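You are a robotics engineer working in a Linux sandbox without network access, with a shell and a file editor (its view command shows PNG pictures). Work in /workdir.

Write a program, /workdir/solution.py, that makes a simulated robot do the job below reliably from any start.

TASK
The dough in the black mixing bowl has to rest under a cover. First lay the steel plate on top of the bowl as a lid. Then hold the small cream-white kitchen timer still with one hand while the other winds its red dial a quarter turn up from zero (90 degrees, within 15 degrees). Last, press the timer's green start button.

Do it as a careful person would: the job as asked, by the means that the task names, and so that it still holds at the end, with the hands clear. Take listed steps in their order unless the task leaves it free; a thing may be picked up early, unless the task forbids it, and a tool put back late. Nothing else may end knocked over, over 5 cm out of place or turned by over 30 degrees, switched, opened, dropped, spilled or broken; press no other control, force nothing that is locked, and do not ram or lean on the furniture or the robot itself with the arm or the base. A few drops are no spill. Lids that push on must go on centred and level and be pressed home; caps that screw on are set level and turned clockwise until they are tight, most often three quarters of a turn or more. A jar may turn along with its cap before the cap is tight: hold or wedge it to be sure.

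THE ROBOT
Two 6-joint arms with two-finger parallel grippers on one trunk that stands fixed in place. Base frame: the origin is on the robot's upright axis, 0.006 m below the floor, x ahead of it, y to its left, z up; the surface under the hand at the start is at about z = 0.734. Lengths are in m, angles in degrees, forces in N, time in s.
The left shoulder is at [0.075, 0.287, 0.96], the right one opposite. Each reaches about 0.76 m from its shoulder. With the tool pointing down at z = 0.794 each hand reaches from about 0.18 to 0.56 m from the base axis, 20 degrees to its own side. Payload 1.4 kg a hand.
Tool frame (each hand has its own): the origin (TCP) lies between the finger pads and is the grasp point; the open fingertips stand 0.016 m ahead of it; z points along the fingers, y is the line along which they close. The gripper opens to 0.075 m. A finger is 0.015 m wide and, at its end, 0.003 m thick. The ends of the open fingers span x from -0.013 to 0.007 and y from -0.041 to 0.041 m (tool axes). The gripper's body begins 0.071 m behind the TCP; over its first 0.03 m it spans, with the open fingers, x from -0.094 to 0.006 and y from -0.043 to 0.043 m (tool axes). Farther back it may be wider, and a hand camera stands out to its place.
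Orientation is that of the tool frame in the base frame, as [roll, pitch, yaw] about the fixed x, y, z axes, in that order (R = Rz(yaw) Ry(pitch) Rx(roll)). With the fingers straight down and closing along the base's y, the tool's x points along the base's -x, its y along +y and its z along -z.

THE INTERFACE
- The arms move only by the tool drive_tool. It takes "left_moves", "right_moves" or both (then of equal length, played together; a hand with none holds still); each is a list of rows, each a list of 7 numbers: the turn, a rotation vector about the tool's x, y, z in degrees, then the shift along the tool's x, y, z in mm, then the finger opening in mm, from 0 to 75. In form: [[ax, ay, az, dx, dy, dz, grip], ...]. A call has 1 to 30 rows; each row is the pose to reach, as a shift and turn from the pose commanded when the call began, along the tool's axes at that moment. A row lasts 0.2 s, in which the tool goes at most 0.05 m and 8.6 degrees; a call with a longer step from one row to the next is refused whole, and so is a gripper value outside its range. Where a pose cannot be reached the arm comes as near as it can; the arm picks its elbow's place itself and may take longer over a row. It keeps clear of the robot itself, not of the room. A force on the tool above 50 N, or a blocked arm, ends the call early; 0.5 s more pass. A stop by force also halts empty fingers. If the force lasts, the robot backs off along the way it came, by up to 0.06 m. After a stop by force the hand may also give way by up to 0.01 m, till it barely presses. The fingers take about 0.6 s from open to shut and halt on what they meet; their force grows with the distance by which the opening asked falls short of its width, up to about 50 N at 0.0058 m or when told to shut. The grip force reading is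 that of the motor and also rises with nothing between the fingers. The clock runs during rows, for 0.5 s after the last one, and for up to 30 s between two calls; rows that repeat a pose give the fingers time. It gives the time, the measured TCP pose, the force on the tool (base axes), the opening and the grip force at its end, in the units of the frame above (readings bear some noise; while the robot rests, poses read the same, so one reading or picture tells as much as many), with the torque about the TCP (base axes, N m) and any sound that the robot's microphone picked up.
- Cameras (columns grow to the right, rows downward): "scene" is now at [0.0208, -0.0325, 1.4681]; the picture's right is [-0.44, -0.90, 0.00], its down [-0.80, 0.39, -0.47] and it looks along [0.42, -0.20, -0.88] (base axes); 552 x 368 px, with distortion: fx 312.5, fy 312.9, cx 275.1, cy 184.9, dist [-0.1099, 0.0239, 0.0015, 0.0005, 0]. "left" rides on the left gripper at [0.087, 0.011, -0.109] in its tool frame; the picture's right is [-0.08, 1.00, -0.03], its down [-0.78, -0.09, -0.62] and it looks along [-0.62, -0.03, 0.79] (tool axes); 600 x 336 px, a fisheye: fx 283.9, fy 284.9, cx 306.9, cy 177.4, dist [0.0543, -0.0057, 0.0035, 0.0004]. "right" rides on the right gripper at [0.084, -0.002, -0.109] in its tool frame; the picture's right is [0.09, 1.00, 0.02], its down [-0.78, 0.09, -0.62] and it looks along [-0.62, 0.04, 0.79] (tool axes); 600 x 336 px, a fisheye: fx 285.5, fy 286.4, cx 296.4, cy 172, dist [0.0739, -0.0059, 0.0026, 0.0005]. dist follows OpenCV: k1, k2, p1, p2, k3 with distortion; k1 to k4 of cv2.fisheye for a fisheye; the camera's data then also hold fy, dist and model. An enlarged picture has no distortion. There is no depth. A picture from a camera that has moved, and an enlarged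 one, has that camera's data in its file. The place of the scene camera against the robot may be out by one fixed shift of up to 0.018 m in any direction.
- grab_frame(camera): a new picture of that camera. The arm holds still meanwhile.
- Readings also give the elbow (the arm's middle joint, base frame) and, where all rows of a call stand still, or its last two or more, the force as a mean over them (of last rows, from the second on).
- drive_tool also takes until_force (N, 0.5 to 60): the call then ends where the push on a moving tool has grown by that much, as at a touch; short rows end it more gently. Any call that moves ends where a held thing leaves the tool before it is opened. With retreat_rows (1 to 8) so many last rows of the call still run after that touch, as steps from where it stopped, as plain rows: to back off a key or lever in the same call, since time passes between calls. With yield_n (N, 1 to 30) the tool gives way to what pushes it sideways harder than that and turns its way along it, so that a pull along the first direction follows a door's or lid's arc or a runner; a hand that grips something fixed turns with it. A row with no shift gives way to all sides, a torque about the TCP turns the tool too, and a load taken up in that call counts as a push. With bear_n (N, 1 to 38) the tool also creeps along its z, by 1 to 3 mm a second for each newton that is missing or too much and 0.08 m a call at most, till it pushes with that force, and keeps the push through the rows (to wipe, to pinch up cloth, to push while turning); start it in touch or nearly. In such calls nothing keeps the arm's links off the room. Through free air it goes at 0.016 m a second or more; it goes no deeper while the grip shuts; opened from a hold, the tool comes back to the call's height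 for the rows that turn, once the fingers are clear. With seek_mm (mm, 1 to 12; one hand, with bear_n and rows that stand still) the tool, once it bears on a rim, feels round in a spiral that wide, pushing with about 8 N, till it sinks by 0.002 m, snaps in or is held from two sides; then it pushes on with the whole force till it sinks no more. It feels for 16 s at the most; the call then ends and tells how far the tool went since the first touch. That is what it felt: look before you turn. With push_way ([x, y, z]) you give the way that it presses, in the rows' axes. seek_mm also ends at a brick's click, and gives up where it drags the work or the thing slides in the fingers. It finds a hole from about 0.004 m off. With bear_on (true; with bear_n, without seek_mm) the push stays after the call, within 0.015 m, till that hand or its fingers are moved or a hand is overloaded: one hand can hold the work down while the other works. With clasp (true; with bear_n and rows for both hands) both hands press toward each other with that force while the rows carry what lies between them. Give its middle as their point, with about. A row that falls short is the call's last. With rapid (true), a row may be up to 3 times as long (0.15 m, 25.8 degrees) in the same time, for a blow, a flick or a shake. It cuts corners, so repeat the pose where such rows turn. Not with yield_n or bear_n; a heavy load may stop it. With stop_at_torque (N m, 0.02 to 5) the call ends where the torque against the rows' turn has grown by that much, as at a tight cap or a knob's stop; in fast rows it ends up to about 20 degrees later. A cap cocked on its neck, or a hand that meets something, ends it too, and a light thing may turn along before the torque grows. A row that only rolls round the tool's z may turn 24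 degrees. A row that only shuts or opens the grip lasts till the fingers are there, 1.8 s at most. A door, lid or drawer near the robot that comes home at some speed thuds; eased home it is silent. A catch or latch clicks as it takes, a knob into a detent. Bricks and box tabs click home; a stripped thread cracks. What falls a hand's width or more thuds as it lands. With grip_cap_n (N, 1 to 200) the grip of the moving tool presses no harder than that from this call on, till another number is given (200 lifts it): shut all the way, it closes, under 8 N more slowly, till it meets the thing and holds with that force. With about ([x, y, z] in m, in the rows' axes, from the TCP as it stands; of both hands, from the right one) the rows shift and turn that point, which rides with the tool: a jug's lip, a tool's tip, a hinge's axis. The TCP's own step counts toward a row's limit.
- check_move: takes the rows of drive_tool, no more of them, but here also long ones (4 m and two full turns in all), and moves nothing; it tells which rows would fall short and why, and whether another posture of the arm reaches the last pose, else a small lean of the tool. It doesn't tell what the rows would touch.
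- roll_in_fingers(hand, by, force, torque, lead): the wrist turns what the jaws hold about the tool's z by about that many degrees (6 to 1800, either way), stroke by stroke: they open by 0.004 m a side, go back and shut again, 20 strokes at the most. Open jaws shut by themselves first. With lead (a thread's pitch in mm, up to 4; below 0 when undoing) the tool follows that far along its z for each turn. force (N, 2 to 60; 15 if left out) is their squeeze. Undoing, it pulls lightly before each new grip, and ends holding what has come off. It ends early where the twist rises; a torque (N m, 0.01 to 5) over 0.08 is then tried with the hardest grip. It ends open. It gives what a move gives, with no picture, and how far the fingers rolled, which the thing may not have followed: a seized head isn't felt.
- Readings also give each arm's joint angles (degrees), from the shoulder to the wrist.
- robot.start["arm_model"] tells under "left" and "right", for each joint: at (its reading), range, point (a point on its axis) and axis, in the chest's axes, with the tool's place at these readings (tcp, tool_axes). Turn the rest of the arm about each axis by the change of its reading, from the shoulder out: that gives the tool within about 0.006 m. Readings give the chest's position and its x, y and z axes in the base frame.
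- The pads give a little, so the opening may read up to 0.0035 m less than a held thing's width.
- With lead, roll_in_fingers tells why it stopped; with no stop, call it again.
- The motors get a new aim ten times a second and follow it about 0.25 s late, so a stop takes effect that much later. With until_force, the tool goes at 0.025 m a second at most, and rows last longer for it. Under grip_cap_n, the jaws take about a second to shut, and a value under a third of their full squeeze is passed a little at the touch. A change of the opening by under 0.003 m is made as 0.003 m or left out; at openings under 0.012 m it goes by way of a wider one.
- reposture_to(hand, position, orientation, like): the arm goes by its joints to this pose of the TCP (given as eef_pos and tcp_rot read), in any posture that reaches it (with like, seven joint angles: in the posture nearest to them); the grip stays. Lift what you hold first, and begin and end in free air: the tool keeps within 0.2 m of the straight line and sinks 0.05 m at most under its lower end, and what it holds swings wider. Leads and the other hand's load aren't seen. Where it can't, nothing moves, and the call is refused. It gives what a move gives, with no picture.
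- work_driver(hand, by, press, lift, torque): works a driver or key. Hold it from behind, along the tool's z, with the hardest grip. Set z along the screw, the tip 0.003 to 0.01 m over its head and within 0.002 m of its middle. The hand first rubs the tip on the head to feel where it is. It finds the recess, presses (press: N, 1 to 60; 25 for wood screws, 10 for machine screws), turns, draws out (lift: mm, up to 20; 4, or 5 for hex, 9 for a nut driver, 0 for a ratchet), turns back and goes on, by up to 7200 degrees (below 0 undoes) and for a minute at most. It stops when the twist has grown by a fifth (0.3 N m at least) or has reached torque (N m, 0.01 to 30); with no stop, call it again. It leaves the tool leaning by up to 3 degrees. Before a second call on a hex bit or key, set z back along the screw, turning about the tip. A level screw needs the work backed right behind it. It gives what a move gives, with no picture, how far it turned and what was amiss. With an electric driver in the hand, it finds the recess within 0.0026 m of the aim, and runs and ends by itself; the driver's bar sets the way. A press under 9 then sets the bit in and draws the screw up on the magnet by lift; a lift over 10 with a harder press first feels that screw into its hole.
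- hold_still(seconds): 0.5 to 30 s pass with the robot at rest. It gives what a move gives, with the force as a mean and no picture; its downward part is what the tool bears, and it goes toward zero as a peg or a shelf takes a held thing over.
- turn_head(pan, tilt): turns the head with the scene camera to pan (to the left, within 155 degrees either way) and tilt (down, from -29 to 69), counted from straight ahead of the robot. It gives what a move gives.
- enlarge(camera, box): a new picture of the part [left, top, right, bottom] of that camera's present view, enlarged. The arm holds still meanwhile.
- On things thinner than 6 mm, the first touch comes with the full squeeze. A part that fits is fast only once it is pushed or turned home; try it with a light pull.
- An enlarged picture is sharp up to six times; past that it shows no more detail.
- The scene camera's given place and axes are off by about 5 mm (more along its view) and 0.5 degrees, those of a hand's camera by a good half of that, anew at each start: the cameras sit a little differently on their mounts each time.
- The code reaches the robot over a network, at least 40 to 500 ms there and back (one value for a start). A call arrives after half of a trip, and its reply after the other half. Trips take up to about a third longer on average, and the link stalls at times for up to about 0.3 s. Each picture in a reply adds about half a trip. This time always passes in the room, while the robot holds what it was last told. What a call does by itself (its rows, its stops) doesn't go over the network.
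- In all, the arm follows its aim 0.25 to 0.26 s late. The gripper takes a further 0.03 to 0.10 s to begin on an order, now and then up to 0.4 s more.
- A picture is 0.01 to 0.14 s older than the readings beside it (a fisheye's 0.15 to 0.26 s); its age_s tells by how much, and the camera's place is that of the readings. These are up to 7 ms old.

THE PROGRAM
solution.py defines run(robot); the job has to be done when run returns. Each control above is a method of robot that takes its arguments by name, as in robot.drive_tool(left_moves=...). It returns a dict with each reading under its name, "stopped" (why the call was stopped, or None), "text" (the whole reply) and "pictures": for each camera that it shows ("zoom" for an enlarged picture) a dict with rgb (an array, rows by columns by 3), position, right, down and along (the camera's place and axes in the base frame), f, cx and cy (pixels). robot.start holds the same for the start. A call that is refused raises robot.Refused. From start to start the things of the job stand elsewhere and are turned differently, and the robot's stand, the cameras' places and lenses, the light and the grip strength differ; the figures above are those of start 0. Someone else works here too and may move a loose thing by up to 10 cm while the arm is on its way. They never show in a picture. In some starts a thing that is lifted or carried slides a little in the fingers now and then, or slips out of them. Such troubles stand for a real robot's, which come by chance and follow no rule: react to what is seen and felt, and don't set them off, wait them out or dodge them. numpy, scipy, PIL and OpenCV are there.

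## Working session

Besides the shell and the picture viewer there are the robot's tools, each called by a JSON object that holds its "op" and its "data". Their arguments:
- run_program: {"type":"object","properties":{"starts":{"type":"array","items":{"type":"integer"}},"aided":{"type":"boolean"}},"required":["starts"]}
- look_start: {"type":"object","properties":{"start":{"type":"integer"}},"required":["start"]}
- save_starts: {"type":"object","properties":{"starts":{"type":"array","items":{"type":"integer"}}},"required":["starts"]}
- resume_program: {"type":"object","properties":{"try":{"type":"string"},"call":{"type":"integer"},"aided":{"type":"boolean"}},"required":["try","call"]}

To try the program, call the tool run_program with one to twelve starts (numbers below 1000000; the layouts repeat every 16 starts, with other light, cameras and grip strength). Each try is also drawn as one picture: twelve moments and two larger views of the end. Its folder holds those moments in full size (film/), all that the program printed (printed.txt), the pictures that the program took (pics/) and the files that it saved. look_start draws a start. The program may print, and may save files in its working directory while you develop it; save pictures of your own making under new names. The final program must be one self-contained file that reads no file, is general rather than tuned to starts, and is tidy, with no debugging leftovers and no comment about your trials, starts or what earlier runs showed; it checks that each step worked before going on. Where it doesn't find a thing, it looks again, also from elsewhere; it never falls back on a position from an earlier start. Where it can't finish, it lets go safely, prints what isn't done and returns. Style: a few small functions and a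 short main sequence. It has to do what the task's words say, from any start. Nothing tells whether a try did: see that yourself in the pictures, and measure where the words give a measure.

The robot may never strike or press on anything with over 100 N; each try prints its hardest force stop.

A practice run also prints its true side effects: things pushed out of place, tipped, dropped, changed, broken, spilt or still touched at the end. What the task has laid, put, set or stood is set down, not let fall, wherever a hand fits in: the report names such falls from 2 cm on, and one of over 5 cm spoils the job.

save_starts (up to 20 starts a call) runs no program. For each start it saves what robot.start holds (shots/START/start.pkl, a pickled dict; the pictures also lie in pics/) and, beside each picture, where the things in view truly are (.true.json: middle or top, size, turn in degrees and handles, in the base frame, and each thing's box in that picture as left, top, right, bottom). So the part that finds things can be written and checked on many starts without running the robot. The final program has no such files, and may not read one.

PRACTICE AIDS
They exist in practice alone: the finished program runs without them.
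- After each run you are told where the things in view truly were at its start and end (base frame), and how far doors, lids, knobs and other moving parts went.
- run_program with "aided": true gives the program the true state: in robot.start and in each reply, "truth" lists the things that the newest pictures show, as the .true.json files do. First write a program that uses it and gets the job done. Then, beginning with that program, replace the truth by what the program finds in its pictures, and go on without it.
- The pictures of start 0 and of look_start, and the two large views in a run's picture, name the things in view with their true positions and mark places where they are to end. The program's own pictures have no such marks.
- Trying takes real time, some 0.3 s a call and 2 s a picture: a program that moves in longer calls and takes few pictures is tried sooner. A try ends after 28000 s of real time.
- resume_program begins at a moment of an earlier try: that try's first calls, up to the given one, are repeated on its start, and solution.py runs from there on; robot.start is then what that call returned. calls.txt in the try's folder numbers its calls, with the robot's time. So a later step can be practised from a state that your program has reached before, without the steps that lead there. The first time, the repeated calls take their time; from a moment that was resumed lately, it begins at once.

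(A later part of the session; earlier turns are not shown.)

```bash
cd /workdir && cat solution.py | sed -n 1,520p
```

```text
"""Lay the steel plate on the mixing bowl, wind the timer a quarter turn and start it.

Poses are 4x4 matrices, lengths metres, angles degrees. The world is the room as the scene
camera sees it; each hand learns from its own camera how its readings differ from that.
"""
from collections import namedtuple
from contextlib import suppress

import cv2
import numpy as np
from numpy.linalg import inv, norm
from scipy import ndimage, optimize, signal
from scipy.spatial import distance
from scipy.spatial.transform import Rotation

X, Y, Z = np.eye(3)
QUARTER_TURN = 90

# Plate and bowl: middle and radius of the rim. Timer: foot of the dial and width of the case,
# with x toward the button and y toward the display and the dial's zero mark.
Thing = namedtuple("Thing", "pose size")


class Miss(Exception):
    """A step did not come out as it should; the hands clear off and it is tried anew."""


# ---------------------------------------------------------------- geometry

def unit(v):
    return v / norm(v, axis=-1, keepdims=True)


def dot(a, b):
    return (a * b).sum(-1)


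def excess(v, slack):
    return v * (1 - slack / max(norm(v), slack))


def bearing(v):
    return np.degrees(np.arctan2(v[..., 1], v[..., 0]))


def shift(v):
    pose = np.zeros(np.shape(v)[:-1] + (4, 4)) + np.eye(4)
    pose[..., :3, 3] = v
    return pose


def turn(axis, angle=1.0):
    v = np.multiply.outer(angle, axis)
    pose = shift(0 * v)
    pose[..., :3, :3] = Rotation.from_rotvec(v.reshape(-1, 3), degrees=True).as_matrix().reshape(v.shape + (3,))
    return pose


def origin(pose):
    return pose[..., :3, 3]


def attitude(pose):
    return shift(-origin(pose)) @ pose


def rotvec(pose):
    return Rotation.from_matrix(pose[:3, :3]).as_rotvec(degrees=True)


def carry(pose, points):
    return points @ np.swapaxes(pose[..., :3, :3], -1, -2) + origin(pose)[..., None, :]


def point(thing, local):
    return origin(thing.pose @ shift(np.multiply(local, thing.size)))


def about(centre, rotation):
    return shift(centre) @ rotation @ shift(-centre)


def at_height(pose, height):
    return shift(Z * (height - origin(pose))) @ pose


def partly(step, parts):
    return shift(np.outer(parts, origin(step))) @ turn(rotvec(step), parts)


def near(pose, target, tolerance):
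    step = inv(pose) @ target
    return norm(origin(step)) < tolerance and norm(rotvec(step)) < 500 * tolerance


def tilt(pose):
    return np.degrees(np.arccos(min(pose[2, 2], 1)))


def choices(*ranges):
    return [a.ravel() for a in np.meshgrid(*ranges, indexing="ij")]


# ---------------------------------------------------------------- the arms

ARM_BASE = {"left": np.array([.06, .3, .96]), "right": np.array([.06, -.3, .96])}
OUTWARD = {"left": 1, "right": -1}
UPPER_ARM, FOREARM = .264, .2523
JOINT_RANGE = np.array([[-78, -88, 2, -88, -88, -118], [140, 118, 175, 88, 88, 118]])
JOINT_STIFFNESS = np.array([80, 80, 80, 10, 10, 10])
WRIST = np.array([-.044, 0, -.1661])
TIP = np.array([.004, 0, .016])
CAMERA = np.array([.087, 0, -.112])
HAND_BALLS = np.array([  # x, y, z, radius in the tool frame
    [0, 0, .002, .008], [-.008, 0, -.02, .014], [-.02, 0, -.055, .026],
    [-.02, .02, -.092, .028], [-.02, -.02, -.092, .028], [-.07, .02, -.092, .028], [-.07, -.02, -.092, .028],
    [-.044, 0, -.13, .035], [-.044, 0, -.18, .045], [-.044, 0, -.24, .045],
    [.035, 0, -.135, .02], [*CAMERA, .025]])


def tool(azimuth, lean=0, roll=0, skew=0):
    """Fingers pointing down, then leaning toward the azimuth; skew tips them within the pads' plane."""
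    return turn(Z, azimuth) @ turn(Y, 180 - np.asarray(lean)) @ turn(Z, roll) @ turn(Y, skew)


def joints(side, pose):
    """Joint angles, points on the joints' axes, these axes, and the reach to spare at tool poses."""
    wrist, x, z = origin(pose @ shift(WRIST)), pose[..., :3, 0], pose[..., :3, 2]
    out = unit((wrist - ARM_BASE[side]) * (1 - Z))
    normal = np.cross(Z, out)
    link = unit(z - normal * dot(z, normal)[..., None])
    shoulder, knuckle = ARM_BASE[side] + .02 * out, wrist - .0741 * link
    span = knuckle - shoulder
    bend = np.arccos(np.clip((dot(span, span) - UPPER_ARM**2 - FOREARM**2) / (2 * UPPER_ARM * FOREARM), -1, 1))
    q2 = np.arctan2(dot(span, out), span[..., 2]) - np.angle(UPPER_ARM + FOREARM * np.exp(1j * bend))
    q3 = bend + np.radians(13.75)
    q4 = np.arctan2(dot(link, out), link[..., 2]) % (2 * np.pi) - q2 - q3
    across = np.cross(normal, link)
    q6 = np.arctan2(dot(np.cross(across, x), z), dot(across, x))
    angles = np.stack([np.radians(bearing(out)) * OUTWARD[side], q2, q3, q4, np.arcsin(dot(z, normal)), q6], -1)
    elbow = shoulder + UPPER_ARM * (out * np.sin(q2)[..., None] + Z * np.cos(q2)[..., None])
    return (np.degrees(angles), [ARM_BASE[side], shoulder, elbow, knuckle, wrist, wrist],
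            [Z, normal, normal, normal, across, z], UPPER_ARM + FOREARM - norm(span, axis=-1))


def strain(side, pose):
    """Near 0 for an easy pose, 1 at the end of a joint's range or of the arm's reach."""
    angles, _, _, spare = joints(side, pose)
    slack = np.minimum(angles - JOINT_RANGE[0], JOINT_RANGE[1] - angles)
    return np.exp(-slack / 10).sum(-1) + np.exp(-spare / .018)


def crowding(pose, table, obstacles):
    """Near 0 where the hand's body is well clear, 1 where it meets the table or an obstacle (top, radius)."""
    balls = carry(pose, HAND_BALLS[2:, :3])
    gap = balls[..., 2] - table
    for top, radius in obstacles:
        gap = np.minimum(gap, np.maximum(norm((balls - top)[..., :2], axis=-1) - radius, balls[..., 2] - top[2]))
    return np.exp(-(gap - HAND_BALLS[2:, 3]).min(-1) / .012)


# ---------------------------------------------------------------- outlines, as strokes of twelve points

def arcs(x, y, z, radius, parts, half_span=180):
    a = np.radians(half_span) * ((np.arange(parts * 12) + .5) / (parts * 6) - 1).reshape(parts, 12)
    return np.stack([x + radius * np.cos(a), y + radius * np.sin(a), z + 0 * a], -1)


def box(x, y, z, half_x, half_y, part):
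    t, one = np.linspace(-part, part, 12), np.ones(12)
    sides = (t, one), (t, -one), (one, t), (-one, t)
    return np.array([np.stack([x + half_x * u, y + half_y * v, z * one], -1) for u, v in sides])


def finger_outline(opening):
    ends = np.array([[[5.3, 3.5, 16], [6.6, 6.4, -4]], [[3.2, 0, 15], [-7.7, 0, 8]],
                     [[-7.7, 0, 8], [-15.4, -.3, -4]], [[6, .3, 16], [6, 3.2, 16]]]) / 1000
    finger = np.linspace(ends[:, 0], ends[:, 1], 12, axis=1) + Y * opening / 2
    return np.vstack([finger, finger * [1, -1, 1]])


# In units of the thing's size.
PLATE_HEIGHT, BOWL_HEIGHT, TIMER_HEIGHT = .21, 1.05, .24
PLATE_WALL = 30
CASE, DISPLAY, DIAL_TOP, BUTTON = np.array([[.18, .208, 0], [.181, .508, 0], [0, 0, .17], [.472, -.013, .046]])
DIAL_RADIUS = .19
BOWL_OUTLINE = arcs(0, 0, 0, 1, 5, 95)
BOWL_NEAR_RIM, BOWL_WALL = np.vstack(arcs(0, 0, 0, -.985, 5, 95)), np.vstack(arcs(0, 0, -.55, -.8, 4, 65))
NO_BALLS = np.zeros((0, 4))
TIMER_OUTLINE = np.vstack([box(*DISPLAY, .35, .133, .9), box(*CASE - .04 * Z, .5, .537, .85),
                           arcs(*DIAL_TOP, .168, 3), arcs(0, 0, .01, DIAL_RADIUS, 2), arcs(*BUTTON, .105, 2)])


def timer_outline(timer, relief, eye):
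    """The timer's face and the foot of those sides of its case that are turned to the eye."""
    foot = box(*CASE - .21 * Z, .5, .537, .85)
    rays = unit(origin(inv(timer.pose) @ shift(eye)) / timer.size - foot.mean(1))
    facing = dot(unit((foot.mean(1) - CASE) * (1 - Z)), rays) > .15
    return np.vstack([TIMER_OUTLINE, foot[facing]]) * timer.size * [1, 1, relief]


def plate_outline(plate, eye, balls=NO_BALLS):
    """What an eye sees of the plate's rim, floor and foot, past its own wall and the balls (x, y, z, radius)."""
    rim, floor, foot = arcs(0, 0, 0, 1, 14), arcs(0, 0, -.167, .89, 12), arcs(0, 0, -PLATE_HEIGHT, .89, 12)
    rays = [origin(inv(plate.pose) @ shift(eye)) / plate.size - ring[:, 6] for ring in (floor, foot)]
    out = [norm(ring[:, 6] - ray * ring[0, 0, 2] / ray[:, 2:], axis=1) for ring, ray in zip((floor, foot), rays)]
    outline = np.vstack([rim, floor[out[0] < .98], foot[out[1] > 1.03]]) * plate.size
    rays = unit(carry(plate.pose, outline[:, 6]) - eye)
    return outline[(norm(np.cross(rays[:, None], balls[:, :3] - eye), axis=-1) > balls[:, 3]).all(1)]


# ---------------------------------------------------------------- pictures

def project(picture, points):
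    local = (points - picture["position"]) @ np.array([picture[k] for k in ("right", "down", "along")]).T
    xy = local[..., :2] / np.maximum(local[..., 2:], 1e-3)
    r, k = norm(xy, axis=-1, keepdims=True) + 1e-12, picture.get("dist")
    if picture.get("model") == "fisheye":
        t = np.arctan(r)
        xy = xy * t * np.polyval([k[3], k[2], k[1], k[0], 1], t * t) / r
    elif k is not None:
        p = np.array([k[3], k[2]])
        xy = xy * (np.polyval([k[4], k[1], k[0], 1], r * r) + 2 * dot(xy, p)[..., None]) + p * r * r
    return xy * [picture["f"], picture.get("fy", picture["f"])] + [picture["cx"], picture["cy"]]


def lookup(image, pixels):
    flat = pixels.reshape(-1, pixels.shape[-2], 2).clip(-1e4, 1e4).astype(np.float32)
    return cv2.remap(np.float32(image), flat, None, cv2.INTER_LINEAR).reshape(pixels.shape[:-1] + image.shape[2:])


def colours(picture, points):
    return lookup(picture["rgb"], project(picture, points))


def blur(image, sigma):
    return cv2.GaussianBlur(np.float32(image), (0, 0), sigma)


def level_grid(centre, half, step):
    t = np.arange(-half, half + step / 2, step)
    return centre + t[:, None, None] * X + t[:, None] * Y


def view_centre(picture, height):
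    eye, along = np.array([picture["position"], picture["along"]])
    return eye + along * (height - eye[2]) / along[2]


def scaled(thing, eye, factor):
    """The thing as it would be if it looked the same from so many times as far."""
    return Thing(shift((origin(thing.pose) - eye) * (factor - 1)) @ thing.pose, thing.size * factor)


def edge_field(rgb, floor):
    """Each pixel's edge direction as a doubled angle, of length near 1 on clear edges."""
    tone = np.log(blur(rgb, .9) + 20)
    g = np.gradient(tone, axis=1) + 1j * np.gradient(tone, axis=0)
    return (g * g).sum(-1) / ((abs(g)**2).sum(-1) + floor**2)


def fit_outline(picture, outline, guess, across, along, tip=0, yaw=0, stretch=0, tries=3, decoy=None):
    """The pose near the guess where the outline lies best on edges, how well (up to 1), and its height factor."""
    field = edge_field(picture["rgb"], .02)
    field = np.dstack([field.real, field.imag])
    if decoy is not None:
        cv2.polylines(field, [np.int32(project(picture, decoy).round())], False, (0, 0), 7)
    field = sum(w * blur(field, s) for w, s in ((.4, .7), (.3, 2), (.3, 5)))
    ray = unit(origin(guess) - picture["position"])
    side = unit(np.cross(ray, picture["right"]))
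    axes = np.array([side * across, np.cross(ray, side) * across, ray * along])

    def pose(x):
        return shift(origin(guess) + x[..., :3] @ axes) @ turn(x[..., 3:6] * [tip, tip, yaw]) @ attitude(guess)

    def tipping(x):
        return .05 * (x[3]**2 + x[4]**2)

    def misfit(x):
        points = outline.reshape(-1, 3) * (1 + x[6, :, None, None] * stretch * Z)
        pixels = project(picture, carry(pose(x.T), points)).reshape(x.shape[1], -1, 12, 2)
        tangent = np.angle(np.gradient(pixels, axis=2) @ [1, 1j])
        return (lookup(field, pixels) @ [1, 1j] * np.exp(-2j * tangent)).real.mean((1, 2)) + tipping(x)

    best = min((optimize.differential_evolution(
        misfit, [(-1, 1)] * 7, strategy="randtobest1bin", popsize=20, recombination=.9, maxiter=200, tol=.002,
        seed=seed, polish=False, vectorized=True, updating="deferred") for seed in range(tries)), key=lambda r: r.fun)
    return pose(best.x), tipping(best.x) - best.fun, 1 + best.x[6] * stretch


def spot_rounds(picture, height):
    """Rough places of the likeliest plate (round and grey) and bowl (round and black around its dough)."""
    grid = level_grid(view_centre(picture, height), .6, .004)
    rgb = colours(picture, grid)
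    field, radii = edge_field(rgb, .035), np.arange(.065, .155, .003)
    offset = level_grid(0, .16, .004) @ [1j, 1, 0]
    rings = [np.exp(-((abs(offset) - r) / .003)**2) for r in radii]
    radial = np.exp(-2j * np.angle(offset))
    votes = np.array([signal.fftconvolve(field, radial * ring / ring.sum(), "same").real for ring in rings])
    best, plates, bowls = votes.max(0), [(.35, None)], [(.5, None)]
    for i, j in np.argwhere((best == ndimage.maximum_filter(best, 21)) & (best > .35)):
        away = turn(Z, bearing(grid[i, j] - picture["position"]))
        thing = Thing(shift(grid[i, j]) @ away, radii[votes[:, i, j].argmax()])
        inside = rgb[norm(grid - grid[i, j], axis=-1) < .85 * thing.size]
        light = inside.max(1) + 1
        if np.percentile(light, 20) < .27 * np.percentile(light, 90):
            bowls.append((best[i, j], thing))
        else:
            plates.append((best[i, j] - np.median(np.ptp(inside, axis=1) / light), thing))
    return [max(found, key=lambda f: f[0])[1] for found in (plates, bowls)]


def spot_timer(picture, centre, half):
    """The rough place of the timer: a green spot with a white face and a dark dial about it."""
    grid = level_grid(centre, half, .002)
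    rgb = colours(picture, grid)
    green = blur((rgb[..., 1] - rgb[..., 0]) / (rgb[..., 0] + rgb[..., 1] + 20), 1.5)
    white = blur(picture["rgb"].min(-1), .002 * picture["f"] / norm(centre - picture["position"]))
    face = np.vstack([level_grid(CASE, .72, .06).reshape(-1, 3), *arcs(0, 0, .09, .12, 4)])
    pattern = (abs(face - CASE).max(1) < .52) & (norm(face, axis=1) > .2) & (norm(face - BUTTON, axis=1) > .12)
    yaw, size = choices(np.arange(0, 360, 4), np.geomspace(.06, .125, 20))
    layouts = carry(turn(Z, yaw), face - BUTTON) * size[:, None, None]
    best, timer = .4, None
    peaks = np.argwhere((green == ndimage.maximum_filter(green, 15)) & (green > .06))
    for i, j in sorted(peaks, key=lambda p: -green[tuple(p)])[:25]:
        button = grid[(norm(grid - grid[i, j], axis=-1) < .018) & (green > .5 * green[i, j])].mean(0)
        seen = lookup(white, project(picture, button + layouts))
        score = unit(seen - seen.mean(1, keepdims=True) + 1e-3) @ unit(pattern - pattern.mean())
        k = score.argmax()
        if score[k] > best:
            best, timer = score[k], Thing(shift(button) @ turn(Z, yaw[k]) @ shift(-BUTTON * size[k]), size[k])
    return timer


def dial_angle(picture, timer, relief):
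    """How far clockwise of the zero mark the dial's white pointer stands."""
    angle, aside = choices(np.arange(-20, 200), np.linspace(-.025, .025, 15))
    across, along = choices(np.linspace(-.03, .03, 8), np.linspace(.03, .135, 8))
    pointers = turn(Z, -angle) @ shift(np.outer(aside, X) + .185 * relief * Z)
    patches = carry(pointers, np.outer(across, X) + np.outer(along, Y))
    white = colours(picture, carry(timer.pose, patches * timer.size)).min(-1)
    return angle[np.argmax(white @ np.sign(.017 - abs(across)) * (1 - abs(aside)))]


def bare_table(picture, timer, grid):
    """Which points of a grid on the table lie under the timer, or look as smooth and coloured as the table round it."""
    tone = np.log(blur(colours(picture, grid), 1.2) + 10)
    apart = norm(grid - point(timer, CASE), axis=-1) / timer.size
    unlike = tone - np.median(tone[abs(apart - 1.2) < .1], axis=0)
    edges = norm(np.gradient(tone.mean(-1)), axis=0)
    return (np.ptp(unlike, axis=-1) < .5) & (unlike.mean(-1) > -.3) & (edges < .06) | (apart < 1.2)


# ---------------------------------------------------------------- hand and head

CAMERA_KEYS = "right", "down", "along", "position"
CREEP = .003
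OVERLOOK = shift([.06, 0, -.1])


def camera_pose(picture):
    return np.vstack([np.transpose([picture[k] for k in CAMERA_KEYS]), [0, 0, 0, 1]])


class Hand:
    """One arm. Its readings are off by a twist about the wrist and an offset, learned from sightings."""

    def __init__(self, robot, side):
        self.robot, self.side = robot, side
        self.twist, self.offset = np.eye(4), np.zeros(3)
        self.pressing, self.way_out, self.parked, self.clicks = np.eye(4), None, False, 0
        self.note(robot.start)
        self.opening = np.clip(self.width, 0, .075)
        picture = robot.start["pictures"][side]
        fingers, score, _ = fit_outline(picture, finger_outline(self.width), self.reading, .008, .012)
        self.given_mount = inv(self.reading) @ camera_pose(picture)
        self.mount = inv(fingers) @ camera_pose(picture) if score > .45 else self.given_mount

    def note(self, reply):
        roll, pitch, yaw = reply[self.side + "_tcp_rot"]
        self.reading = shift(reply[self.side + "_eef_pos"]) @ turn(Z, yaw) @ turn(Y, pitch) @ turn(X, roll)
        self.force = np.array(reply[self.side + "_wrist_force"])
        self.width = reply[self.side + "_gripper_width"]
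        self.clicks += "click" in (reply.get("heard") or "")
        if reply.get("stopped"):
            raise Miss(f"the {self.side} arm stopped: {reply['stopped']}")

    @property
    def pose(self):
        return shift(self.offset) @ about(origin(self.reading @ shift(WRIST)), self.twist) @ self.reading

    def as_read(self, pose):
        return shift(-self.offset) @ about(origin(pose @ shift(WRIST)), self.twist.T) @ pose

    def balls(self):
        _, points, axes, _ = joints(self.side, self.pose)
        hand = np.c_[carry(self.pose, HAND_BALLS[:, :3]), HAND_BALLS[:, 3]]
        return np.vstack([hand, [*points[3], .05], [*points[4] - .06 * axes[4], .04]])

    def learn(self, pose):
        """Take it that the hand is at this pose of the world."""
        self.twist = attitude(pose) @ attitude(self.reading).T
        self.offset = origin(pose @ shift(WRIST)) - origin(self.reading @ shift(WRIST))

    def locate(self, pose, name):
        """Learn from the sight of a thing, unless that puts the hand so far off that the thing must have moved."""
        jumped = self.offset.any() and norm(origin(pose) - origin(self.pose)) > .03
        self.learn(pose)
        if jumped or norm(self.offset) > .06 or norm(rotvec(self.twist)) > 15:
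            raise Miss(f"the {name} has been moved")

    def picture(self):
        picture = self.robot.grab_frame(camera=self.side)["pictures"][self.side]
        self.reading = camera_pose(picture) @ inv(self.given_mount)
        return {**picture, **dict(zip(CAMERA_KEYS, (self.pose @ self.mount)[:3].T))}

    def drive(self, steps, opening=None):
        """Send the aim through steps in the tool's frame while the fingers go to the opening."""
        openings = np.linspace(self.opening, self.opening if opening is None else opening, len(steps) + 1)[1:]
        self.opening = openings[-1]
        rows = np.array([[*rotvec(step), *1000 * origin(step), 1000 * gap] for step, gap in zip(steps, openings)])
        self.note(self.robot.drive_tool(**{self.side + "_moves": rows.tolist()}))

    def nudge(self, step, opening=None, rows=1):
        rows = int(min(30, np.ceil(max(rows, norm(rotvec(step)) / 5, norm(origin(step)) / .025))))
        self.drive(partly(step, np.arange(1, rows + 1) / rows), opening)

    def fingers(self, opening, rows=3):
        self.nudge(np.eye(4), opening, rows)

    def move(self, target, opening=None):
        self.nudge(inv(self.reading) @ self.as_read(target), opening)

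    def reach(self, target, opening=None):
        """Move, then make up for what the soft joints leave undone."""
        for _ in range(3):
            self.move(target, opening)
            if near(self.pose, target, .003):
                break

    def home_in(self, target, sight, opening, tolerance, way_out=Z):
        """Go to target() and look with sight(self), over again until the camera finds the hand there."""
        self.way_out = way_out @ target()[:3, :3]
        for attempt in range(5):
            self.reach(target(), opening)
            sight(self)
            if near(self.pose, target(), tolerance + .001 * attempt):
                return
        raise Miss(f"the {self.side} hand does not come to its place")

    def righted(self, target, slack):
        """The present pose, brought to within the slack of the target."""
        aside, askew = origin(target) - origin(self.pose), rotvec(inv(self.pose) @ target)
        return shift(excess(aside, slack)) @ self.pose @ turn(excess(askew, 500 * slack))

    def creep(self, through, way):
        """One small step along the way, keeping to the line through a pose."""
        abreast = shift(way * dot(origin(self.pose) - origin(through), way)) @ through
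        self.move(shift(CREEP * way) @ self.righted(abreast, .0015))

    def touch(self, target, way, beyond=.025):
        """Creep toward and past the target until the hand stays behind its aim and is pushed back."""
        self.move(shift(-.01 * way) @ target)
        start, force = origin(self.pose), self.force
        for sent in np.arange(CREEP, .025 + beyond, CREEP):
            self.creep(target, way)
            lag = sent - dot(origin(self.pose) - start, way)
            if lag > (.007 if self.force[2] > 2 else .02) or dot(force - self.force, way) > 14:
                return
        raise Miss(f"the {self.side} hand met nothing where it should have touched")

    def draw_back(self, way, length):
        """Leave a touch without dragging the thing along."""
        start = self.pose
        for _ in range(10):
            if dot(origin(self.pose) - origin(start), way) < .006:
                self.creep(start, way)
        self.move(shift(length * way) @ start)

    def press(self, force):
        """From a touch, aim so far on that the soft joints push the tips straight down with this much more force."""
        _, points, axes, _ = joints(self.side, self.reading)
        levers = np.cross(axes, origin(self.reading @ shift(TIP)) - points)
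        gives = np.degrees(levers @ (-force * Z) / JOINT_STIFFNESS)
        turns = [about(centre, turn(axis, give)) for centre, axis, give in zip(points, axes, gives)]
        step = np.linalg.multi_dot([inv(self.reading), *turns, self.reading])
        self.pressing = self.pressing @ step
        self.nudge(step, rows=6)

    def let_go(self):
        """Ease off what the hand presses or holds and leave it the way the hand came."""
        if self.way_out is None:
            return
        way, ease = self.pose[:3, :3] @ self.way_out, inv(self.pressing)
        self.way_out, self.pressing = None, np.eye(4)
        if origin(ease).any():
            self.nudge(ease, rows=4)
        elif self.width > self.opening + .001:
            self.fingers(min(.075, self.width + .015), 6)
        self.draw_back(way, .06)

    def swing(self, reading):
        angles = Rotation.from_matrix(reading[:3, :3]).as_euler("xyz", degrees=True).tolist()
        self.note(self.robot.reposture_to(hand=self.side, position=origin(reading).tolist(), orientation=angles))

    def come_over(self, target, height):
        """Leave the parking place for a pose at this height from which the camera sees the target."""
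        over = target @ OVERLOOK
        pull = np.linspace(-.1, .2, 16)
        inward = unit((ARM_BASE[self.side] - origin(over)) * (1 - Z))
        over = shift(np.outer(pull, inward) + Z * (height - origin(over)[2])) @ over
        self.parked = False
        self.swing(over[np.argmin(strain(self.side, over) + 3 * abs(pull))])

    def park(self):
        """Draw back from the work and go aside, out of the scene camera's way."""
        if self.parked:
            return
        self.let_go()
        self.twist, self.offset = np.eye(4), np.zeros(3)
```

```bash
cd /workdir && sed -n 520,1010p solution.py
```

```text
        self.twist, self.offset = np.eye(4), np.zeros(3)
        rise = ARM_BASE[self.side][2] + .02 - origin(self.reading)[2]
        if rise > 0:
            pull = np.linspace(-.05, .2, 11)
            inward = unit((ARM_BASE[self.side] - origin(self.reading)) * (1 - Z))
            raised = shift(np.outer(pull, inward) + Z * rise) @ self.reading
            self.move(raised[np.argmin(strain(self.side, raised) + 3 * abs(pull))])
        out = OUTWARD[self.side]
        self.swing(shift(ARM_BASE[self.side] + [0, .22 * out, .06]) @ tool(90 * out))
        self.parked = True


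class Scene:
    """Where the things are. The head has no depth, so their scale is a guess until a hand has gauged it."""

    def __init__(self, robot):
        self.robot = robot
        self.table, self.failed_poses = ARM_BASE["left"][2] - .22, []
        self.view = self.plate = self.bowl = self.black = self.timer = self.relief = self.wound = self.home = None

    @property
    def eye(self):
        return np.array(self.view["position"])

    def seat(self):
        """The middle of the plate's rim when it lies on the bowl."""
        return origin(self.bowl.pose) + Z * PLATE_HEIGHT * self.plate.size

    def rescale(self, factor):
        self.table = self.eye[2] + (self.table - self.eye[2]) * factor
        self.plate, self.bowl, self.timer = (scaled(t, self.eye, factor) for t in (self.plate, self.bowl, self.timer))

    def standing(self, thing, height, floor=None):
        """The thing slid along the line of sight until it stands on the floor; height is in units of its size."""
        floor = self.table if floor is None else floor
        return scaled(thing, self.eye, (self.eye[2] - floor) / (self.eye - point(thing, -height * Z))[2])

    def close_up(self, centre, radius):
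        middle, half = project(self.view, centre), self.view["f"] * radius / norm(centre - self.eye)
        corners = np.clip([middle - half, middle + half], 0, self.view["rgb"].shape[1::-1])
        return self.robot.enlarge(camera="scene", box=corners.astype(int).ravel().tolist())["pictures"]["zoom"]

    def fit_plate(self, guess, across, along, tip, hand=None):
        """In a hand: leave out what that hides, and the bowl's rim, which looks like the plate's."""
        picture = self.close_up(origin(guess.pose), 1.15 * guess.size + across)
        outline = plate_outline(guess, self.eye, hand.balls() if hand else NO_BALLS)
        decoy = carry(self.bowl.pose, BOWL_NEAR_RIM * self.bowl.size) if hand else None
        pose, score, _ = fit_outline(picture, outline, guess.pose, across, along, tip, decoy=decoy)
        if score < (.33 if hand else .45):
            raise Miss("the plate is not to be seen")
        return Thing(pose, guess.size)

    def find_plate(self, spot):
        if self.plate is None:
            self.plate = self.standing(self.fit_plate(spot, .025, .14, 0), PLATE_HEIGHT)
        else:
            self.plate = scaled(self.fit_plate(spot, .025, .14, 25), self.eye, self.plate.size / spot.size)

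    def find_bowl(self, spot):
        size = max(spot.size, .1)  # The round that was spotted may be the dough's.
        picture = self.close_up(origin(spot.pose), 1.6 * size)
        pose, score, _ = fit_outline(picture, BOWL_OUTLINE * size, spot.pose, .05, .25, tries=5)
        if score < .65:
            raise Miss("the bowl is not to be seen")
        self.bowl = self.standing(Thing(pose, size), BOWL_HEIGHT)
        self.black = np.median(colours(picture, self.bowl_wall()).max(-1))

    def bowl_wall(self):
        return carry(self.bowl.pose, BOWL_WALL * self.bowl.size)

    def bowl_in_place(self):
        """Whether the part of the bowl's near wall that shows under the plate is still where it was."""
        rays, seat = self.bowl_wall() - self.eye, self.seat() - self.eye
        shows = norm(rays * seat[2] / rays[:, 2:] - seat, axis=1) > self.plate.size + .015
        light = colours(self.close_up(origin(self.bowl.pose), 1.5 * self.bowl.size), self.bowl_wall()).max(-1)
        return np.sum(light[shows] > 1.5 * self.black + 20) <= .2 * shows.sum()

    def find_timer(self, spot):
        picture = self.close_up(point(spot, CASE), .95 * spot.size)
        pose, score, self.relief = fit_outline(picture, TIMER_OUTLINE * spot.size, spot.pose, .015, .12, 0, 15, .25)
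        if score < .5:
            raise Miss("the timer is not to be seen")
        self.timer = self.standing(Thing(pose, spot.size), TIMER_HEIGHT * self.relief)
        self.wound = dial_angle(picture, self.timer, self.relief)

    def sight_plate(self, hand):
        """Place the hand by its view of the plate; the scale is that at which both cameras agree on its height."""
        picture, plate = hand.picture(), self.plate
        camera, ranges = picture["position"], (.035, .025, 4) if hand.offset.any() else (.11, .1, 9)
        seen, score, _ = fit_outline(picture, plate_outline(plate, camera), plate.pose, *ranges, tries=5)
        if score < .33:
            raise Miss("the plate is not where it was")
        factor = (self.eye - camera)[2] / (self.eye - origin(plate.pose @ inv(seen) @ shift(camera)))[2]
        by_head, by_hand = scaled(plate, self.eye, factor), scaled(Thing(seen, plate.size), camera, factor)
        hand.locate(by_head.pose @ inv(by_hand.pose) @ hand.pose, "plate")
        self.rescale(factor)

    def sight_timer(self, hand):
        """Place the hand by its view of the timer, and read the dial."""
        picture, timer = hand.picture(), self.timer
        camera, button = picture["position"], point(timer, BUTTON)
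        outline, depth = timer_outline(timer, self.relief, camera), .15 * norm(button - camera)
        fits = [fit_outline(picture, outline, timer.pose, .012 if hand.offset.any() else .04, depth, 10, 15)]
        if spot := spot_timer(picture, button, .16):
            by_button = shift(point(spot, BUTTON) - button) @ timer.pose
            fits.append(fit_outline(picture, outline, by_button, .01, depth, 10, 15))
        seen, score, _ = max(fits, key=lambda fit: fit[1])
        if score < .25:
            raise Miss("the timer is not where it was")
        self.wound = dial_angle(picture, Thing(seen, timer.size), self.relief)
        hand.locate(timer.pose @ inv(seen) @ hand.pose, "timer")

    def look(self, pan=None, down=55):
        if pan is not None:
            self.robot.turn_head(pan=float(pan), tilt=float(down))
        self.view = self.robot.grab_frame(camera="scene")["pictures"]["scene"]

    def survey(self, *names):
        """Find the named things, turning the head further and further as long as one is missing."""
        finders = {"plate": self.find_plate, "bowl": self.find_bowl, "timer": self.find_timer}
        for pan in None, 0, 35, -35, 70, -70:
            self.look(pan)
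            spots = dict(zip(("plate", "bowl"), spot_rounds(self.view, self.table + .04)))
            spots["timer"] = spot_timer(self.view, view_centre(self.view, self.table + .04), .55)
            trouble = Miss(f"the {' and '.join(n for n in names if spots[n] is None)} is not to be seen")
            if all(spots[name] for name in names):
                if self.timer is None:
                    sight = np.mean([origin(spots[name].pose) for name in names], 0) - self.eye
                    self.look(bearing(sight), np.degrees(np.arcsin(-unit(sight)[2])))
                try:
                    return [finders[name](spots[name]) for name in names]
                except Miss as miss:
                    trouble = miss
        raise trouble


# ---------------------------------------------------------------- choosing grips

def shunned(scene, poses):
    """A cost for holding the tool as it was held when something went wrong."""
    return sum(.2 * np.exp(-((poses - failed)[..., :3, :3]**2).sum((-1, -2)) / .4) for failed in scene.failed_poses)


def effort(scene, side, poses):
    """What speaks against tool poses at the timer."""
    covered_bowl = scene.seat(), scene.plate.size + .01
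    return strain(side, poses) + crowding(poses, scene.table, [covered_bowl]) + shunned(scene, poses)


def rim_grip(plate, side, skew):
    """The tool astride the plate's wall with its tips just over the table, in the plate's frame."""
    tip = np.array([-.91, 0, -.12]) * plate.size - OUTWARD[side] * (.006 + .0003 * skew) * Y
    return shift(tip) @ tool(0, PLATE_WALL, -90 * OUTWARD[side], skew) @ shift(.008 * X - TIP)


def plan_laying(scene, hand, grip):
    """The plate's pose on the bowl that is easy for the arm and leaves it in view; it slopes only for more reach."""
    azimuth, slope = choices(np.arange(-180, 180, 4), np.arange(9))
    poses = shift(scene.seat()) @ turn(Z, azimuth) @ about(-X * scene.bowl.size, turn(Y, -slope))
    aside = norm(np.cross(origin(poses @ grip @ shift(WRIST)) - scene.eye, unit(scene.seat() - scene.eye)), axis=-1)
    cost = strain(hand.side, hand.as_read(poses @ grip)) + .17 * slope + 3 * np.maximum(0, .17 - aside)
    return cost.min(), poses[cost.argmin()]


def plan_taking(scene, hand):
    """Cost, tool pose and grip (in the frame of the plate as it is held) of the best way to take the plate."""
    plate, timer, plans = scene.plate, scene.timer, []
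    obstacles = [(point(timer, CASE + .25 * Z), .75 * timer.size), (origin(scene.bowl.pose), scene.bowl.size)]
    for skew in range(0, 37, 6):
        grip = rim_grip(plate, hand.side, skew)
        poses = plate.pose @ turn(Z, np.arange(0, 360, 3)) @ grip
        cost = strain(hand.side, poses) + strain(hand.side, at_height(poses, scene.seat()[2] + .045))
        cost += .5 * crowding(poses, scene.table, obstacles) + shunned(scene, poses)
        plans.append((cost.min() + plan_laying(scene, hand, grip)[0] + .002 * skew, poses[cost.argmin()], grip))
    return min(plans, key=lambda plan: plan[0])


def dial_grip(azimuth, lean):
    """The tool astride the dial with its tips on the timer's face, in the timer's frame."""
    return tool(azimuth, lean) @ shift(.003 * X - TIP)


def hovering(pose):
    """Above a tool pose at the timer, high enough for the hand's camera to look onto its face."""
    camera = origin(pose @ shift(CAMERA))
    return shift(max(.04, .65 * norm(camera[:2]) - camera[2]) * Z) @ pose @ shift(.012 * X)


def plan_timer(scene, timer):
    """Cost, winding arm, holding arm, the grip at the start of a stroke, the stroke's length and the hold."""
    plans = []
    for winder, holder in (("left", "right"), ("right", "left")):
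        along, azimuth, lean, roll = choices([-.1, .18, .46], range(0, 360, 15), [35, 45, 55, 63], range(-90, 91, 45))
        holds = shift((np.outer(along, X) + .55 * Y) * timer.size) @ tool(azimuth, lean, roll) @ shift(-TIP)
        holding = effort(scene, holder, timer.pose @ holds) + .003 * lean
        keep = holding.argsort()[:400]
        holds, holding = holds[keep], holding[keep]
        holder_balls = carry(holds, HAND_BALLS[:, :3]).reshape(-1, 3)
        azimuth, lean, stroke = choices(np.arange(0, 360, 10), [10, 20, 30, 40], [90, 45])
        grips = dial_grip(azimuth[:, None] - np.outer(stroke, np.linspace(0, 1, 4)), lean[:, None])
        winding = effort(scene, winder, timer.pose @ grips).max(1)
        winding += .0004 * (lean - 15)**2 + .2 * (stroke < 90) + .3 * grips[:, 0, 0, 1]**8
        radii = HAND_BALLS[:, 3] + .02 * (HAND_BALLS[:, 2] > -.07)
        for i in winding.argsort()[:30]:
            visited = np.array([*grips[i], hovering(grips[i, 0]), shift(.06 * Z) @ grips[i, 0] @ OVERLOOK])
            apart = distance.cdist(holder_balls, carry(visited, HAND_BALLS[:, :3]).reshape(-1, 3))
            gap = ((apart - np.tile(radii, len(visited))).min(1).reshape(len(holds), -1) - HAND_BALLS[:, 3]).min(1)
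            cost = winding[i] + holding + np.exp(-gap / .012)
            k = cost.argmin()
            plans.append((cost[k], winder, holder, grips[i, 0], stroke[i], holds[k]))
    return min(plans, key=lambda plan: plan[0])


def plan_upright(scene, spot, places):
    """The arm and the tool pose, in the timer's frame, with the tips on a spot of the timer at each of its places."""
    azimuth, lean = choices(np.arange(0, 360, 10), [10, 20, 30, 40])
    poses = shift(spot * scene.timer.size) @ tool(azimuth, lean) @ shift(-TIP)
    cost = .01 * lean + .3 * poses[:, 0, 1]**8
    costs = {side: cost + effort(scene, side, np.array(places)[:, None] @ poses).max(0) for side in ARM_BASE}
    side = min(costs, key=lambda s: costs[s].min())
    return side, poses[costs[side].argmin()]


def plan_fetching(scene):
    """A pose for the timer, a short way off over bare table, in which both hands can work on it."""
    start, size, half, step = point(scene.timer, CASE - TIMER_HEIGHT * Z), scene.timer.size, .6, .005
    bare = bare_table(scene.view, scene.timer, level_grid(start, half, step))
    ways = level_grid(0, half, 3 * step).reshape(-1, 3)
    cells = (np.linspace(0, ways, 40, axis=1)[..., 1::-1] + half) / step
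    room = lookup(ndimage.distance_transform_edt(bare, step), cells)
    farthest = np.max([norm(start + ways - base, axis=1) for base in ARM_BASE.values()], axis=0)
    cost = norm(ways, axis=1) + 5 * np.maximum(0, farthest - .7) + 10 * np.maximum(0, size - room[:, -1])
    way = ways[np.where(room.min(1) > .5 * size, cost, np.inf).argmin()]
    poses = {yaw: shift(way) @ about(start, turn(Z, yaw)) @ scene.timer.pose for yaw in range(-120, 121, 20)}
    return poses[min(poses, key=lambda yaw: plan_timer(scene, Thing(poses[yaw], size))[0] + .002 * abs(yaw))]


# ---------------------------------------------------------------- the plate

def take_plate(scene, hand):
    """Pinch the plate's wall; gives the grip."""
    hand.come_over(plan_taking(scene, hand)[1], ARM_BASE[hand.side][2] + .02)
    scene.sight_plate(hand)
    hand.move(plan_taking(scene, hand)[1] @ shift([.03, 0, -.09]), .075)
    scene.sight_plate(hand)
    _, target, grip = plan_taking(scene, hand)
    on_plate = inv(scene.plate.pose) @ target
    before = on_plate @ shift([.01, 0, -.04])
    hand.home_in(lambda: scene.plate.pose @ before, scene.sight_plate, .05, .008, -target[:3, 2])
    target = scene.plate.pose @ on_plate
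    hand.reach(target @ shift(-.026 * Z), .026)
    if origin(scene.plate.pose)[2] < scene.table + .04:
        hand.touch(target @ shift(-.005 * Z), target[:3, 2])
    else:
        hand.reach(target)
    hand.fingers(0, 8)
    hand.fingers(0)
    if not .001 < hand.width < .008:
        raise Miss("the fingers did not close on the plate's wall")
    return inv(target @ inv(grip)) @ hand.pose


def watch_plate(scene, hand, grip, resting=False):
    """The pose of the plate in the hand: its height from the arm or from the bowl under it, the rest from the head."""
    if hand.width < .001:
        raise Miss("the plate has slipped out of the fingers")
    seen = scene.fit_plate(Thing(hand.pose @ inv(grip), scene.plate.size), .04 if resting else .06, .012, 9, hand)
    height = scene.seat()[2] + .002 if resting else origin(seen.pose + hand.pose - seen.pose @ grip)[2]
    return scene.standing(seen, 0, height).pose


def seat_plate(scene, hand, grip):
    """Carry the plate over the bowl and lower it, over again until it rests on the middle."""
    hand.reach(shift(.05 * Z) @ hand.pose)
    lifted = watch_plate(scene, hand, grip)
    grip = inv(lifted) @ hand.pose
    level = shift(origin(lifted)) @ turn(Z, bearing(lifted[:3, 0]))
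    hand.reach(at_height(level, scene.seat()[2] + .045) @ grip)
    hand.reach(shift(.045 * Z) @ plan_laying(scene, hand, grip)[1] @ shift(-.015 * X) @ grip)
    hand.learn(watch_plate(scene, hand, grip) @ grip)
    if not scene.bowl_in_place():
        raise Miss("the bowl has been moved")
    for tolerance in .005, .006, .009, .013:
        target = plan_laying(scene, hand, grip)[1] @ grip
        hand.reach(shift(.02 * Z) @ target)
        hand.touch(target, -Z, .04)
        resting = watch_plate(scene, hand, grip, resting=True)
        hand.learn(resting @ grip)
        if norm((origin(resting) - scene.seat())[:2]) < tolerance:
            return
        hand.move(shift(.025 * Z) @ hand.pose)
    raise Miss("the plate does not come to the middle of the bowl")


def cover_bowl(scene, hands):
    """Lay the plate on the bowl; where that fails with the plate in hand, set it back down where it was."""
    hand = min(hands.values(), key=lambda h: plan_taking(scene, h)[0])
    grip = take_plate(scene, hand)
    taken, errors = hand.pose, (hand.twist, hand.offset)
    try:
        seat_plate(scene, hand, grip)
    except (Miss, hand.robot.Refused):
        if hand.width > .001:
            hand.twist, hand.offset = errors
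            for pose in hand.pose, taken:
                hand.reach(at_height(pose, scene.seat()[2] + .045))
            hand.reach(shift(.025 * Z) @ taken)
            hand.touch(taken, -Z)
        raise


def bowl_covered(scene):
    """Whether the plate is seen level on the middle of the bowl. The first look only finds the things."""
    if scene.timer is None:
        scene.survey("plate", "bowl", "timer")
        return False
    scene.survey("plate")
    plate = scene.standing(scene.plate, 0, scene.seat()[2])
    off, high_enough = norm(origin(plate.pose) - scene.seat()), abs(plate.size / scene.plate.size - 1) < .05
    if off > 1.4 * plate.size:
        scene.survey("bowl")
    return off < .016 and high_enough and tilt(plate.pose) < 5 and scene.bowl_in_place()


# ---------------------------------------------------------------- the timer

def approach_timer(scene, hand, pose):
    hand.come_over(scene.timer.pose @ pose, scene.table + .19)
    hand.fingers(.075)
    scene.sight_timer(hand)


def hover(scene, hand, pose):
    hand.home_in(lambda: scene.timer.pose @ hovering(pose), scene.sight_timer, .06, .005)


def set_tips_on(hand, target):
    hand.fingers(0, 4)
    hand.reach(shift(.018 * Z) @ target)
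    hand.touch(target, -Z)
    if norm(origin(hand.pose) - origin(target)) > .014:
        raise Miss("the fingertips missed their spot on the timer")


def hold_timer(scene, hand, hold):
    """Pin the timer to the table: its case is wider than the fingers open."""
    hover(scene, hand, hold @ shift(-.015 * Z))
    set_tips_on(hand, scene.timer.pose @ hold)
    hand.press(8)
    hand.press(8)


def grip_dial(scene, hand, grip):
    target, width = scene.timer.pose @ grip, 2 * DIAL_RADIUS * scene.timer.size
    hand.reach(shift(.02 * Z) @ target, width + .013)
    hand.touch(target, -Z)
    if origin(hand.pose)[2] > origin(target)[2] + .01:
        raise Miss("a finger has come down on the dial")
    hand.move(shift(.009 * Z) @ hand.pose)
    hand.fingers(width - .014, 4)
    hand.fingers(width - .014)
    if abs(hand.width - width + .003) > .007:
        raise Miss("the fingers did not close on the dial")


def turn_dial(scene, hand, angle):
    """Turn in short steps, each of which brings the hand back toward the dial's axis."""
    target, steps = hand.pose, int(abs(angle) / 8) + 1
    centre = origin(target @ shift(origin(inv(target) @ scene.timer.pose) * (1 - Y)))
    step = about(centre, turn(Z, -angle / steps))
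    for _ in range(steps):
        hand.move(step @ hand.righted(target, .003))
        target = step @ target


def carry_timer(scene, hands, goal):
    """Carry the timer by its dial, just clear of the table."""
    places = scene.timer.pose @ partly(inv(scene.timer.pose) @ goal, np.linspace(0, 1, 6))
    side, pose = plan_upright(scene, np.zeros(3), places)
    hand, grip = hands[side], pose @ shift(.003 * X)
    approach_timer(scene, hand, grip)
    hover(scene, hand, grip)
    grip_dial(scene, hand, grip)
    if scene.home is None:
        scene.home = scene.timer.pose
    grip = inv(scene.timer.pose) @ hand.pose
    hand.draw_back(Z, .017)
    for place in places[1:]:
        hand.reach(shift(.017 * Z) @ place @ grip)
    hand.touch(goal @ grip, -Z)


def wind_timer(scene, winder, holder, grip, stroke, hold):
    """One hand holds the timer while the other turns the dial, stroke by stroke, reading it in between."""
    approach_timer(scene, holder, hold)
    hold_timer(scene, holder, hold)
    approach_timer(scene, winder, grip)
    for _ in range(6):
        hover(scene, winder, grip)
        if abs(scene.wound - QUARTER_TURN) < 7:
            break
        grip_dial(scene, winder, grip)
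        turn_dial(scene, winder, np.clip(QUARTER_TURN - scene.wound, -20, stroke + 8))
        winder.fingers(winder.width + .014, 4)
        winder.draw_back(Z, .04)


def set_timer(scene, hands):
    """Wind the timer; one that only one hand reaches is fetched first and put back afterwards."""
    cost, winder, holder, *poses = plan_timer(scene, scene.timer)
    if abs(scene.wound - QUARTER_TURN) < 10:
        carry_timer(scene, hands, scene.home)
    elif cost > 1.8:
        carry_timer(scene, hands, plan_fetching(scene))
    else:
        wind_timer(scene, hands[winder], hands[holder], *poses)


def timer_set(scene):
    """Whether the dial stands at a quarter turn and the timer in its place."""
    scene.survey("timer")
    return abs(scene.wound - QUARTER_TURN) < 10 and (scene.home is None or near(scene.timer.pose, scene.home, .025))


def press_start(scene, hands):
    """Press the button with the shut fingers, harder and harder until it clicks."""
    side, pose = plan_upright(scene, BUTTON, [scene.timer.pose])
    hand = hands[side]
    approach_timer(scene, hand, pose)
    hover(scene, hand, pose)
    hand.clicks = 0
    set_tips_on(hand, scene.timer.pose @ pose)
    for _ in range(6):
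        if not hand.clicks:
            hand.press(4)


def timer_running(scene):
    """Whether the digits of the display change."""
    scene.survey("timer")
    digits = carry(scene.timer.pose, (DISPLAY + level_grid(0, 1, .025) * [.32, .11, 0]) * scene.timer.size)
    looks = []
    for _ in range(2):
        scene.robot.hold_still(seconds=1.5)
        look = blur(colours(scene.close_up(point(scene.timer, CASE), scene.timer.size), digits).mean(-1), 1)
        looks.append(look / np.percentile(look, 80))
    return np.mean(abs(looks[0] - looks[1]) > .25) > .01


# ---------------------------------------------------------------- the job

def clear_off(hands):
    """Park the hands, last the one that presses on something; one whose way is barred goes after the other."""
    for hand in sorted(hands.values(), key=lambda h: norm(origin(h.pressing))):
        with suppress(Miss, hand.robot.Refused):
            hand.park()
    for hand in hands.values():
        hand.park()


def achieve(scene, hands, step, done):
    """Do the step until, with the hands clear, it is seen to be done."""
    for tries_left in range(8, -1, -1):
        try:
            clear_off(hands)
            if done(scene):
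                return True
            if tries_left:
                step(scene, hands)
        except (Miss, scene.robot.Refused) as trouble:
            print(trouble)
            scene.failed_poses += [hand.pose for hand in hands.values() if not hand.parked]
    return False


def run(robot):
    scene, hands = Scene(robot), {side: Hand(robot, side) for side in ARM_BASE}
    steps = [("covering the bowl", cover_bowl, bowl_covered),
             ("winding the timer", set_timer, timer_set),
             ("starting the timer", press_start, timer_running)]
    while steps and achieve(scene, hands, *steps[0][1:]):
        steps.pop(0)
    print("Not done: " + ", ".join(name for name, _, _ in steps) if steps else "Done.")
```

```bash
cd /workdir && ls runs/020_start1601 runs/020_start1601/pics runs/020_start1601/film; cat runs/020_start1601/printed.txt; cut -c1-220 runs/020_start1601/calls.txt | head -70
```

```text
runs/020_start1601:
calls.txt
film
film.png
pics
printed.txt
solution.py

runs/020_start1601/film:
00_0s.png
01_13s.png
02_44s.png
03_63s.png
04_90s.png
05_127s.png
06_147s.png
07_205s.png
08_255s.png
09_293s.png
10_381s.png
11_400s.png

runs/020_start1601/pics:
000_left.json
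000_left.png
000_right.json
000_right.png
000_scene.json
000_scene.png
005_scene.json
005_scene.png
007_scene.json
007_scene.png
008_zoom.json
008_zoom.png
009_zoom.json
009_zoom.png
010_zoom.json
010_zoom.png
012_right.json
012_right.png
015_right.json
015_right.png
019_scene.json
019_scene.png
020_zoom.json
020_zoom.png
021_scene.json
021_scene.png
022_zoom.json
022_zoom.png
024_right.json
024_right.png
027_right.json
027_right.png
030_right.json
030_right.png
053_scene.json
053_scene.png
054_zoom.json
054_zoom.png
055_scene.json
055_scene.png
056_zoom.json
056_zoom.png
058_left.json
058_left.png
061_left.json
061_left.png
064_left.json
064_left.png
082_zoom.json
082_zoom.png
091_zoom.json
091_zoom.png
092_zoom.json
092_zoom.png
110_zoom.json
110_zoom.png
123_scene.json
123_scene.png
124_zoom.json
124_zoom.png
125_zoom.json
125_zoom.png
126_scene.json
126_scene.png
127_zoom.json
127_zoom.png
130_left.json
130_left.png
133_left.json
133_left.png
149_right.json
149_right.png
151_right.json
151_right.png
187_right.json
187_right.png
189_right.json
189_right.png
227_right.json
227_right.png
230_right.json
230_right.png
256_scene.json
256_scene.png
257_zoom.json
257_zoom.png
258_scene.json
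258_scene.png
259_zoom.json
259_zoom.png
261_zoom.json
261_zoom.png
263_zoom.json
263_zoom.png
266_left.json
266_left.png
270_left.json
270_left.png
273_left.json
273_left.png
299_scene.json
299_scene.png
300_zoom.json
300_zoom.png
302_zoom.json
302_zoom.png
304_zoom.json
304_zoom.png
307_left.json
307_left.png
310_left.json
310_left.png
315_left.json
315_left.png
340_scene.json
340_scene.png
341_zoom.json
341_zoom.png
343_zoom.json
343_zoom.png
345_zoom.json
345_zoom.png
the plate has been moved
the right arm stopped: stopped in row 2 (right hand): the force on the tool passed its limit at 50 N (the readings are from after the stop); the commanded pose is now the measured one
Done.
1 1.5 s drive_tool
2 3.8 s reposture_to
3 5.5 s reposture_to
4 5.8 s grab_frame
5 7.8 s turn_head
6 8.2 s grab_frame
7 8.8 s enlarge
8 9.7 s enlarge
9 10.5 s enlarge
10 13.0 s reposture_to
11 13.3 s grab_frame
12 16.9 s drive_tool
13 17.3 s grab_frame
14 21.1 s drive_tool
15 23.0 s reposture_to
16 23.3 s grab_frame
17 24.3 s enlarge
18 25.6 s grab_frame
19 26.5 s enlarge
20 29.1 s reposture_to
21 29.4 s grab_frame
22 32.8 s drive_tool
23 33.1 s grab_frame
24 35.4 s drive_tool
25 36.5 s drive_tool
26 36.8 s grab_frame
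27 39.0 s drive_tool
28 40.0 s drive_tool
29 41.0 s drive_tool
30 42.1 s drive_tool
31 43.1 s drive_tool
32 44.2 s drive_tool
33 45.2 s drive_tool
34 46.2 s drive_tool
35 47.2 s drive_tool
36 48.5 s drive_tool
37 51.0 s drive_tool
38 52.0 s drive_tool
39 53.0 s drive_tool
40 54.0 s drive_tool
41 55.1 s drive_tool
42 56.5 s drive_tool
43 58.7 s drive_tool
44 60.7 s reposture_to
45 61.0 s grab_frame
46 62.0 s enlarge
47 63.2 s grab_frame
48 64.2 s enlarge
49 67.2 s reposture_to
50 67.5 s grab_frame
51 70.9 s drive_tool
52 71.3 s grab_frame
53 74.1 s drive_tool
54 75.1 s drive_tool
55 75.4 s grab_frame
56 78.2 s drive_tool
57 79.2 s drive_tool
58 80.2 s drive_tool
59 81.2 s drive_tool
60 82.3 s drive_tool
61 83.3 s drive_tool
62 84.3 s drive_tool
63 85.4 s drive_tool
64 86.5 s drive_tool
65 89.5 s drive_tool
66 91.0 s drive_tool
67 92.2 s drive_tool
68 93.4 s drive_tool
69 94.5 s drive_tool
70 94.8 s enlarge
```

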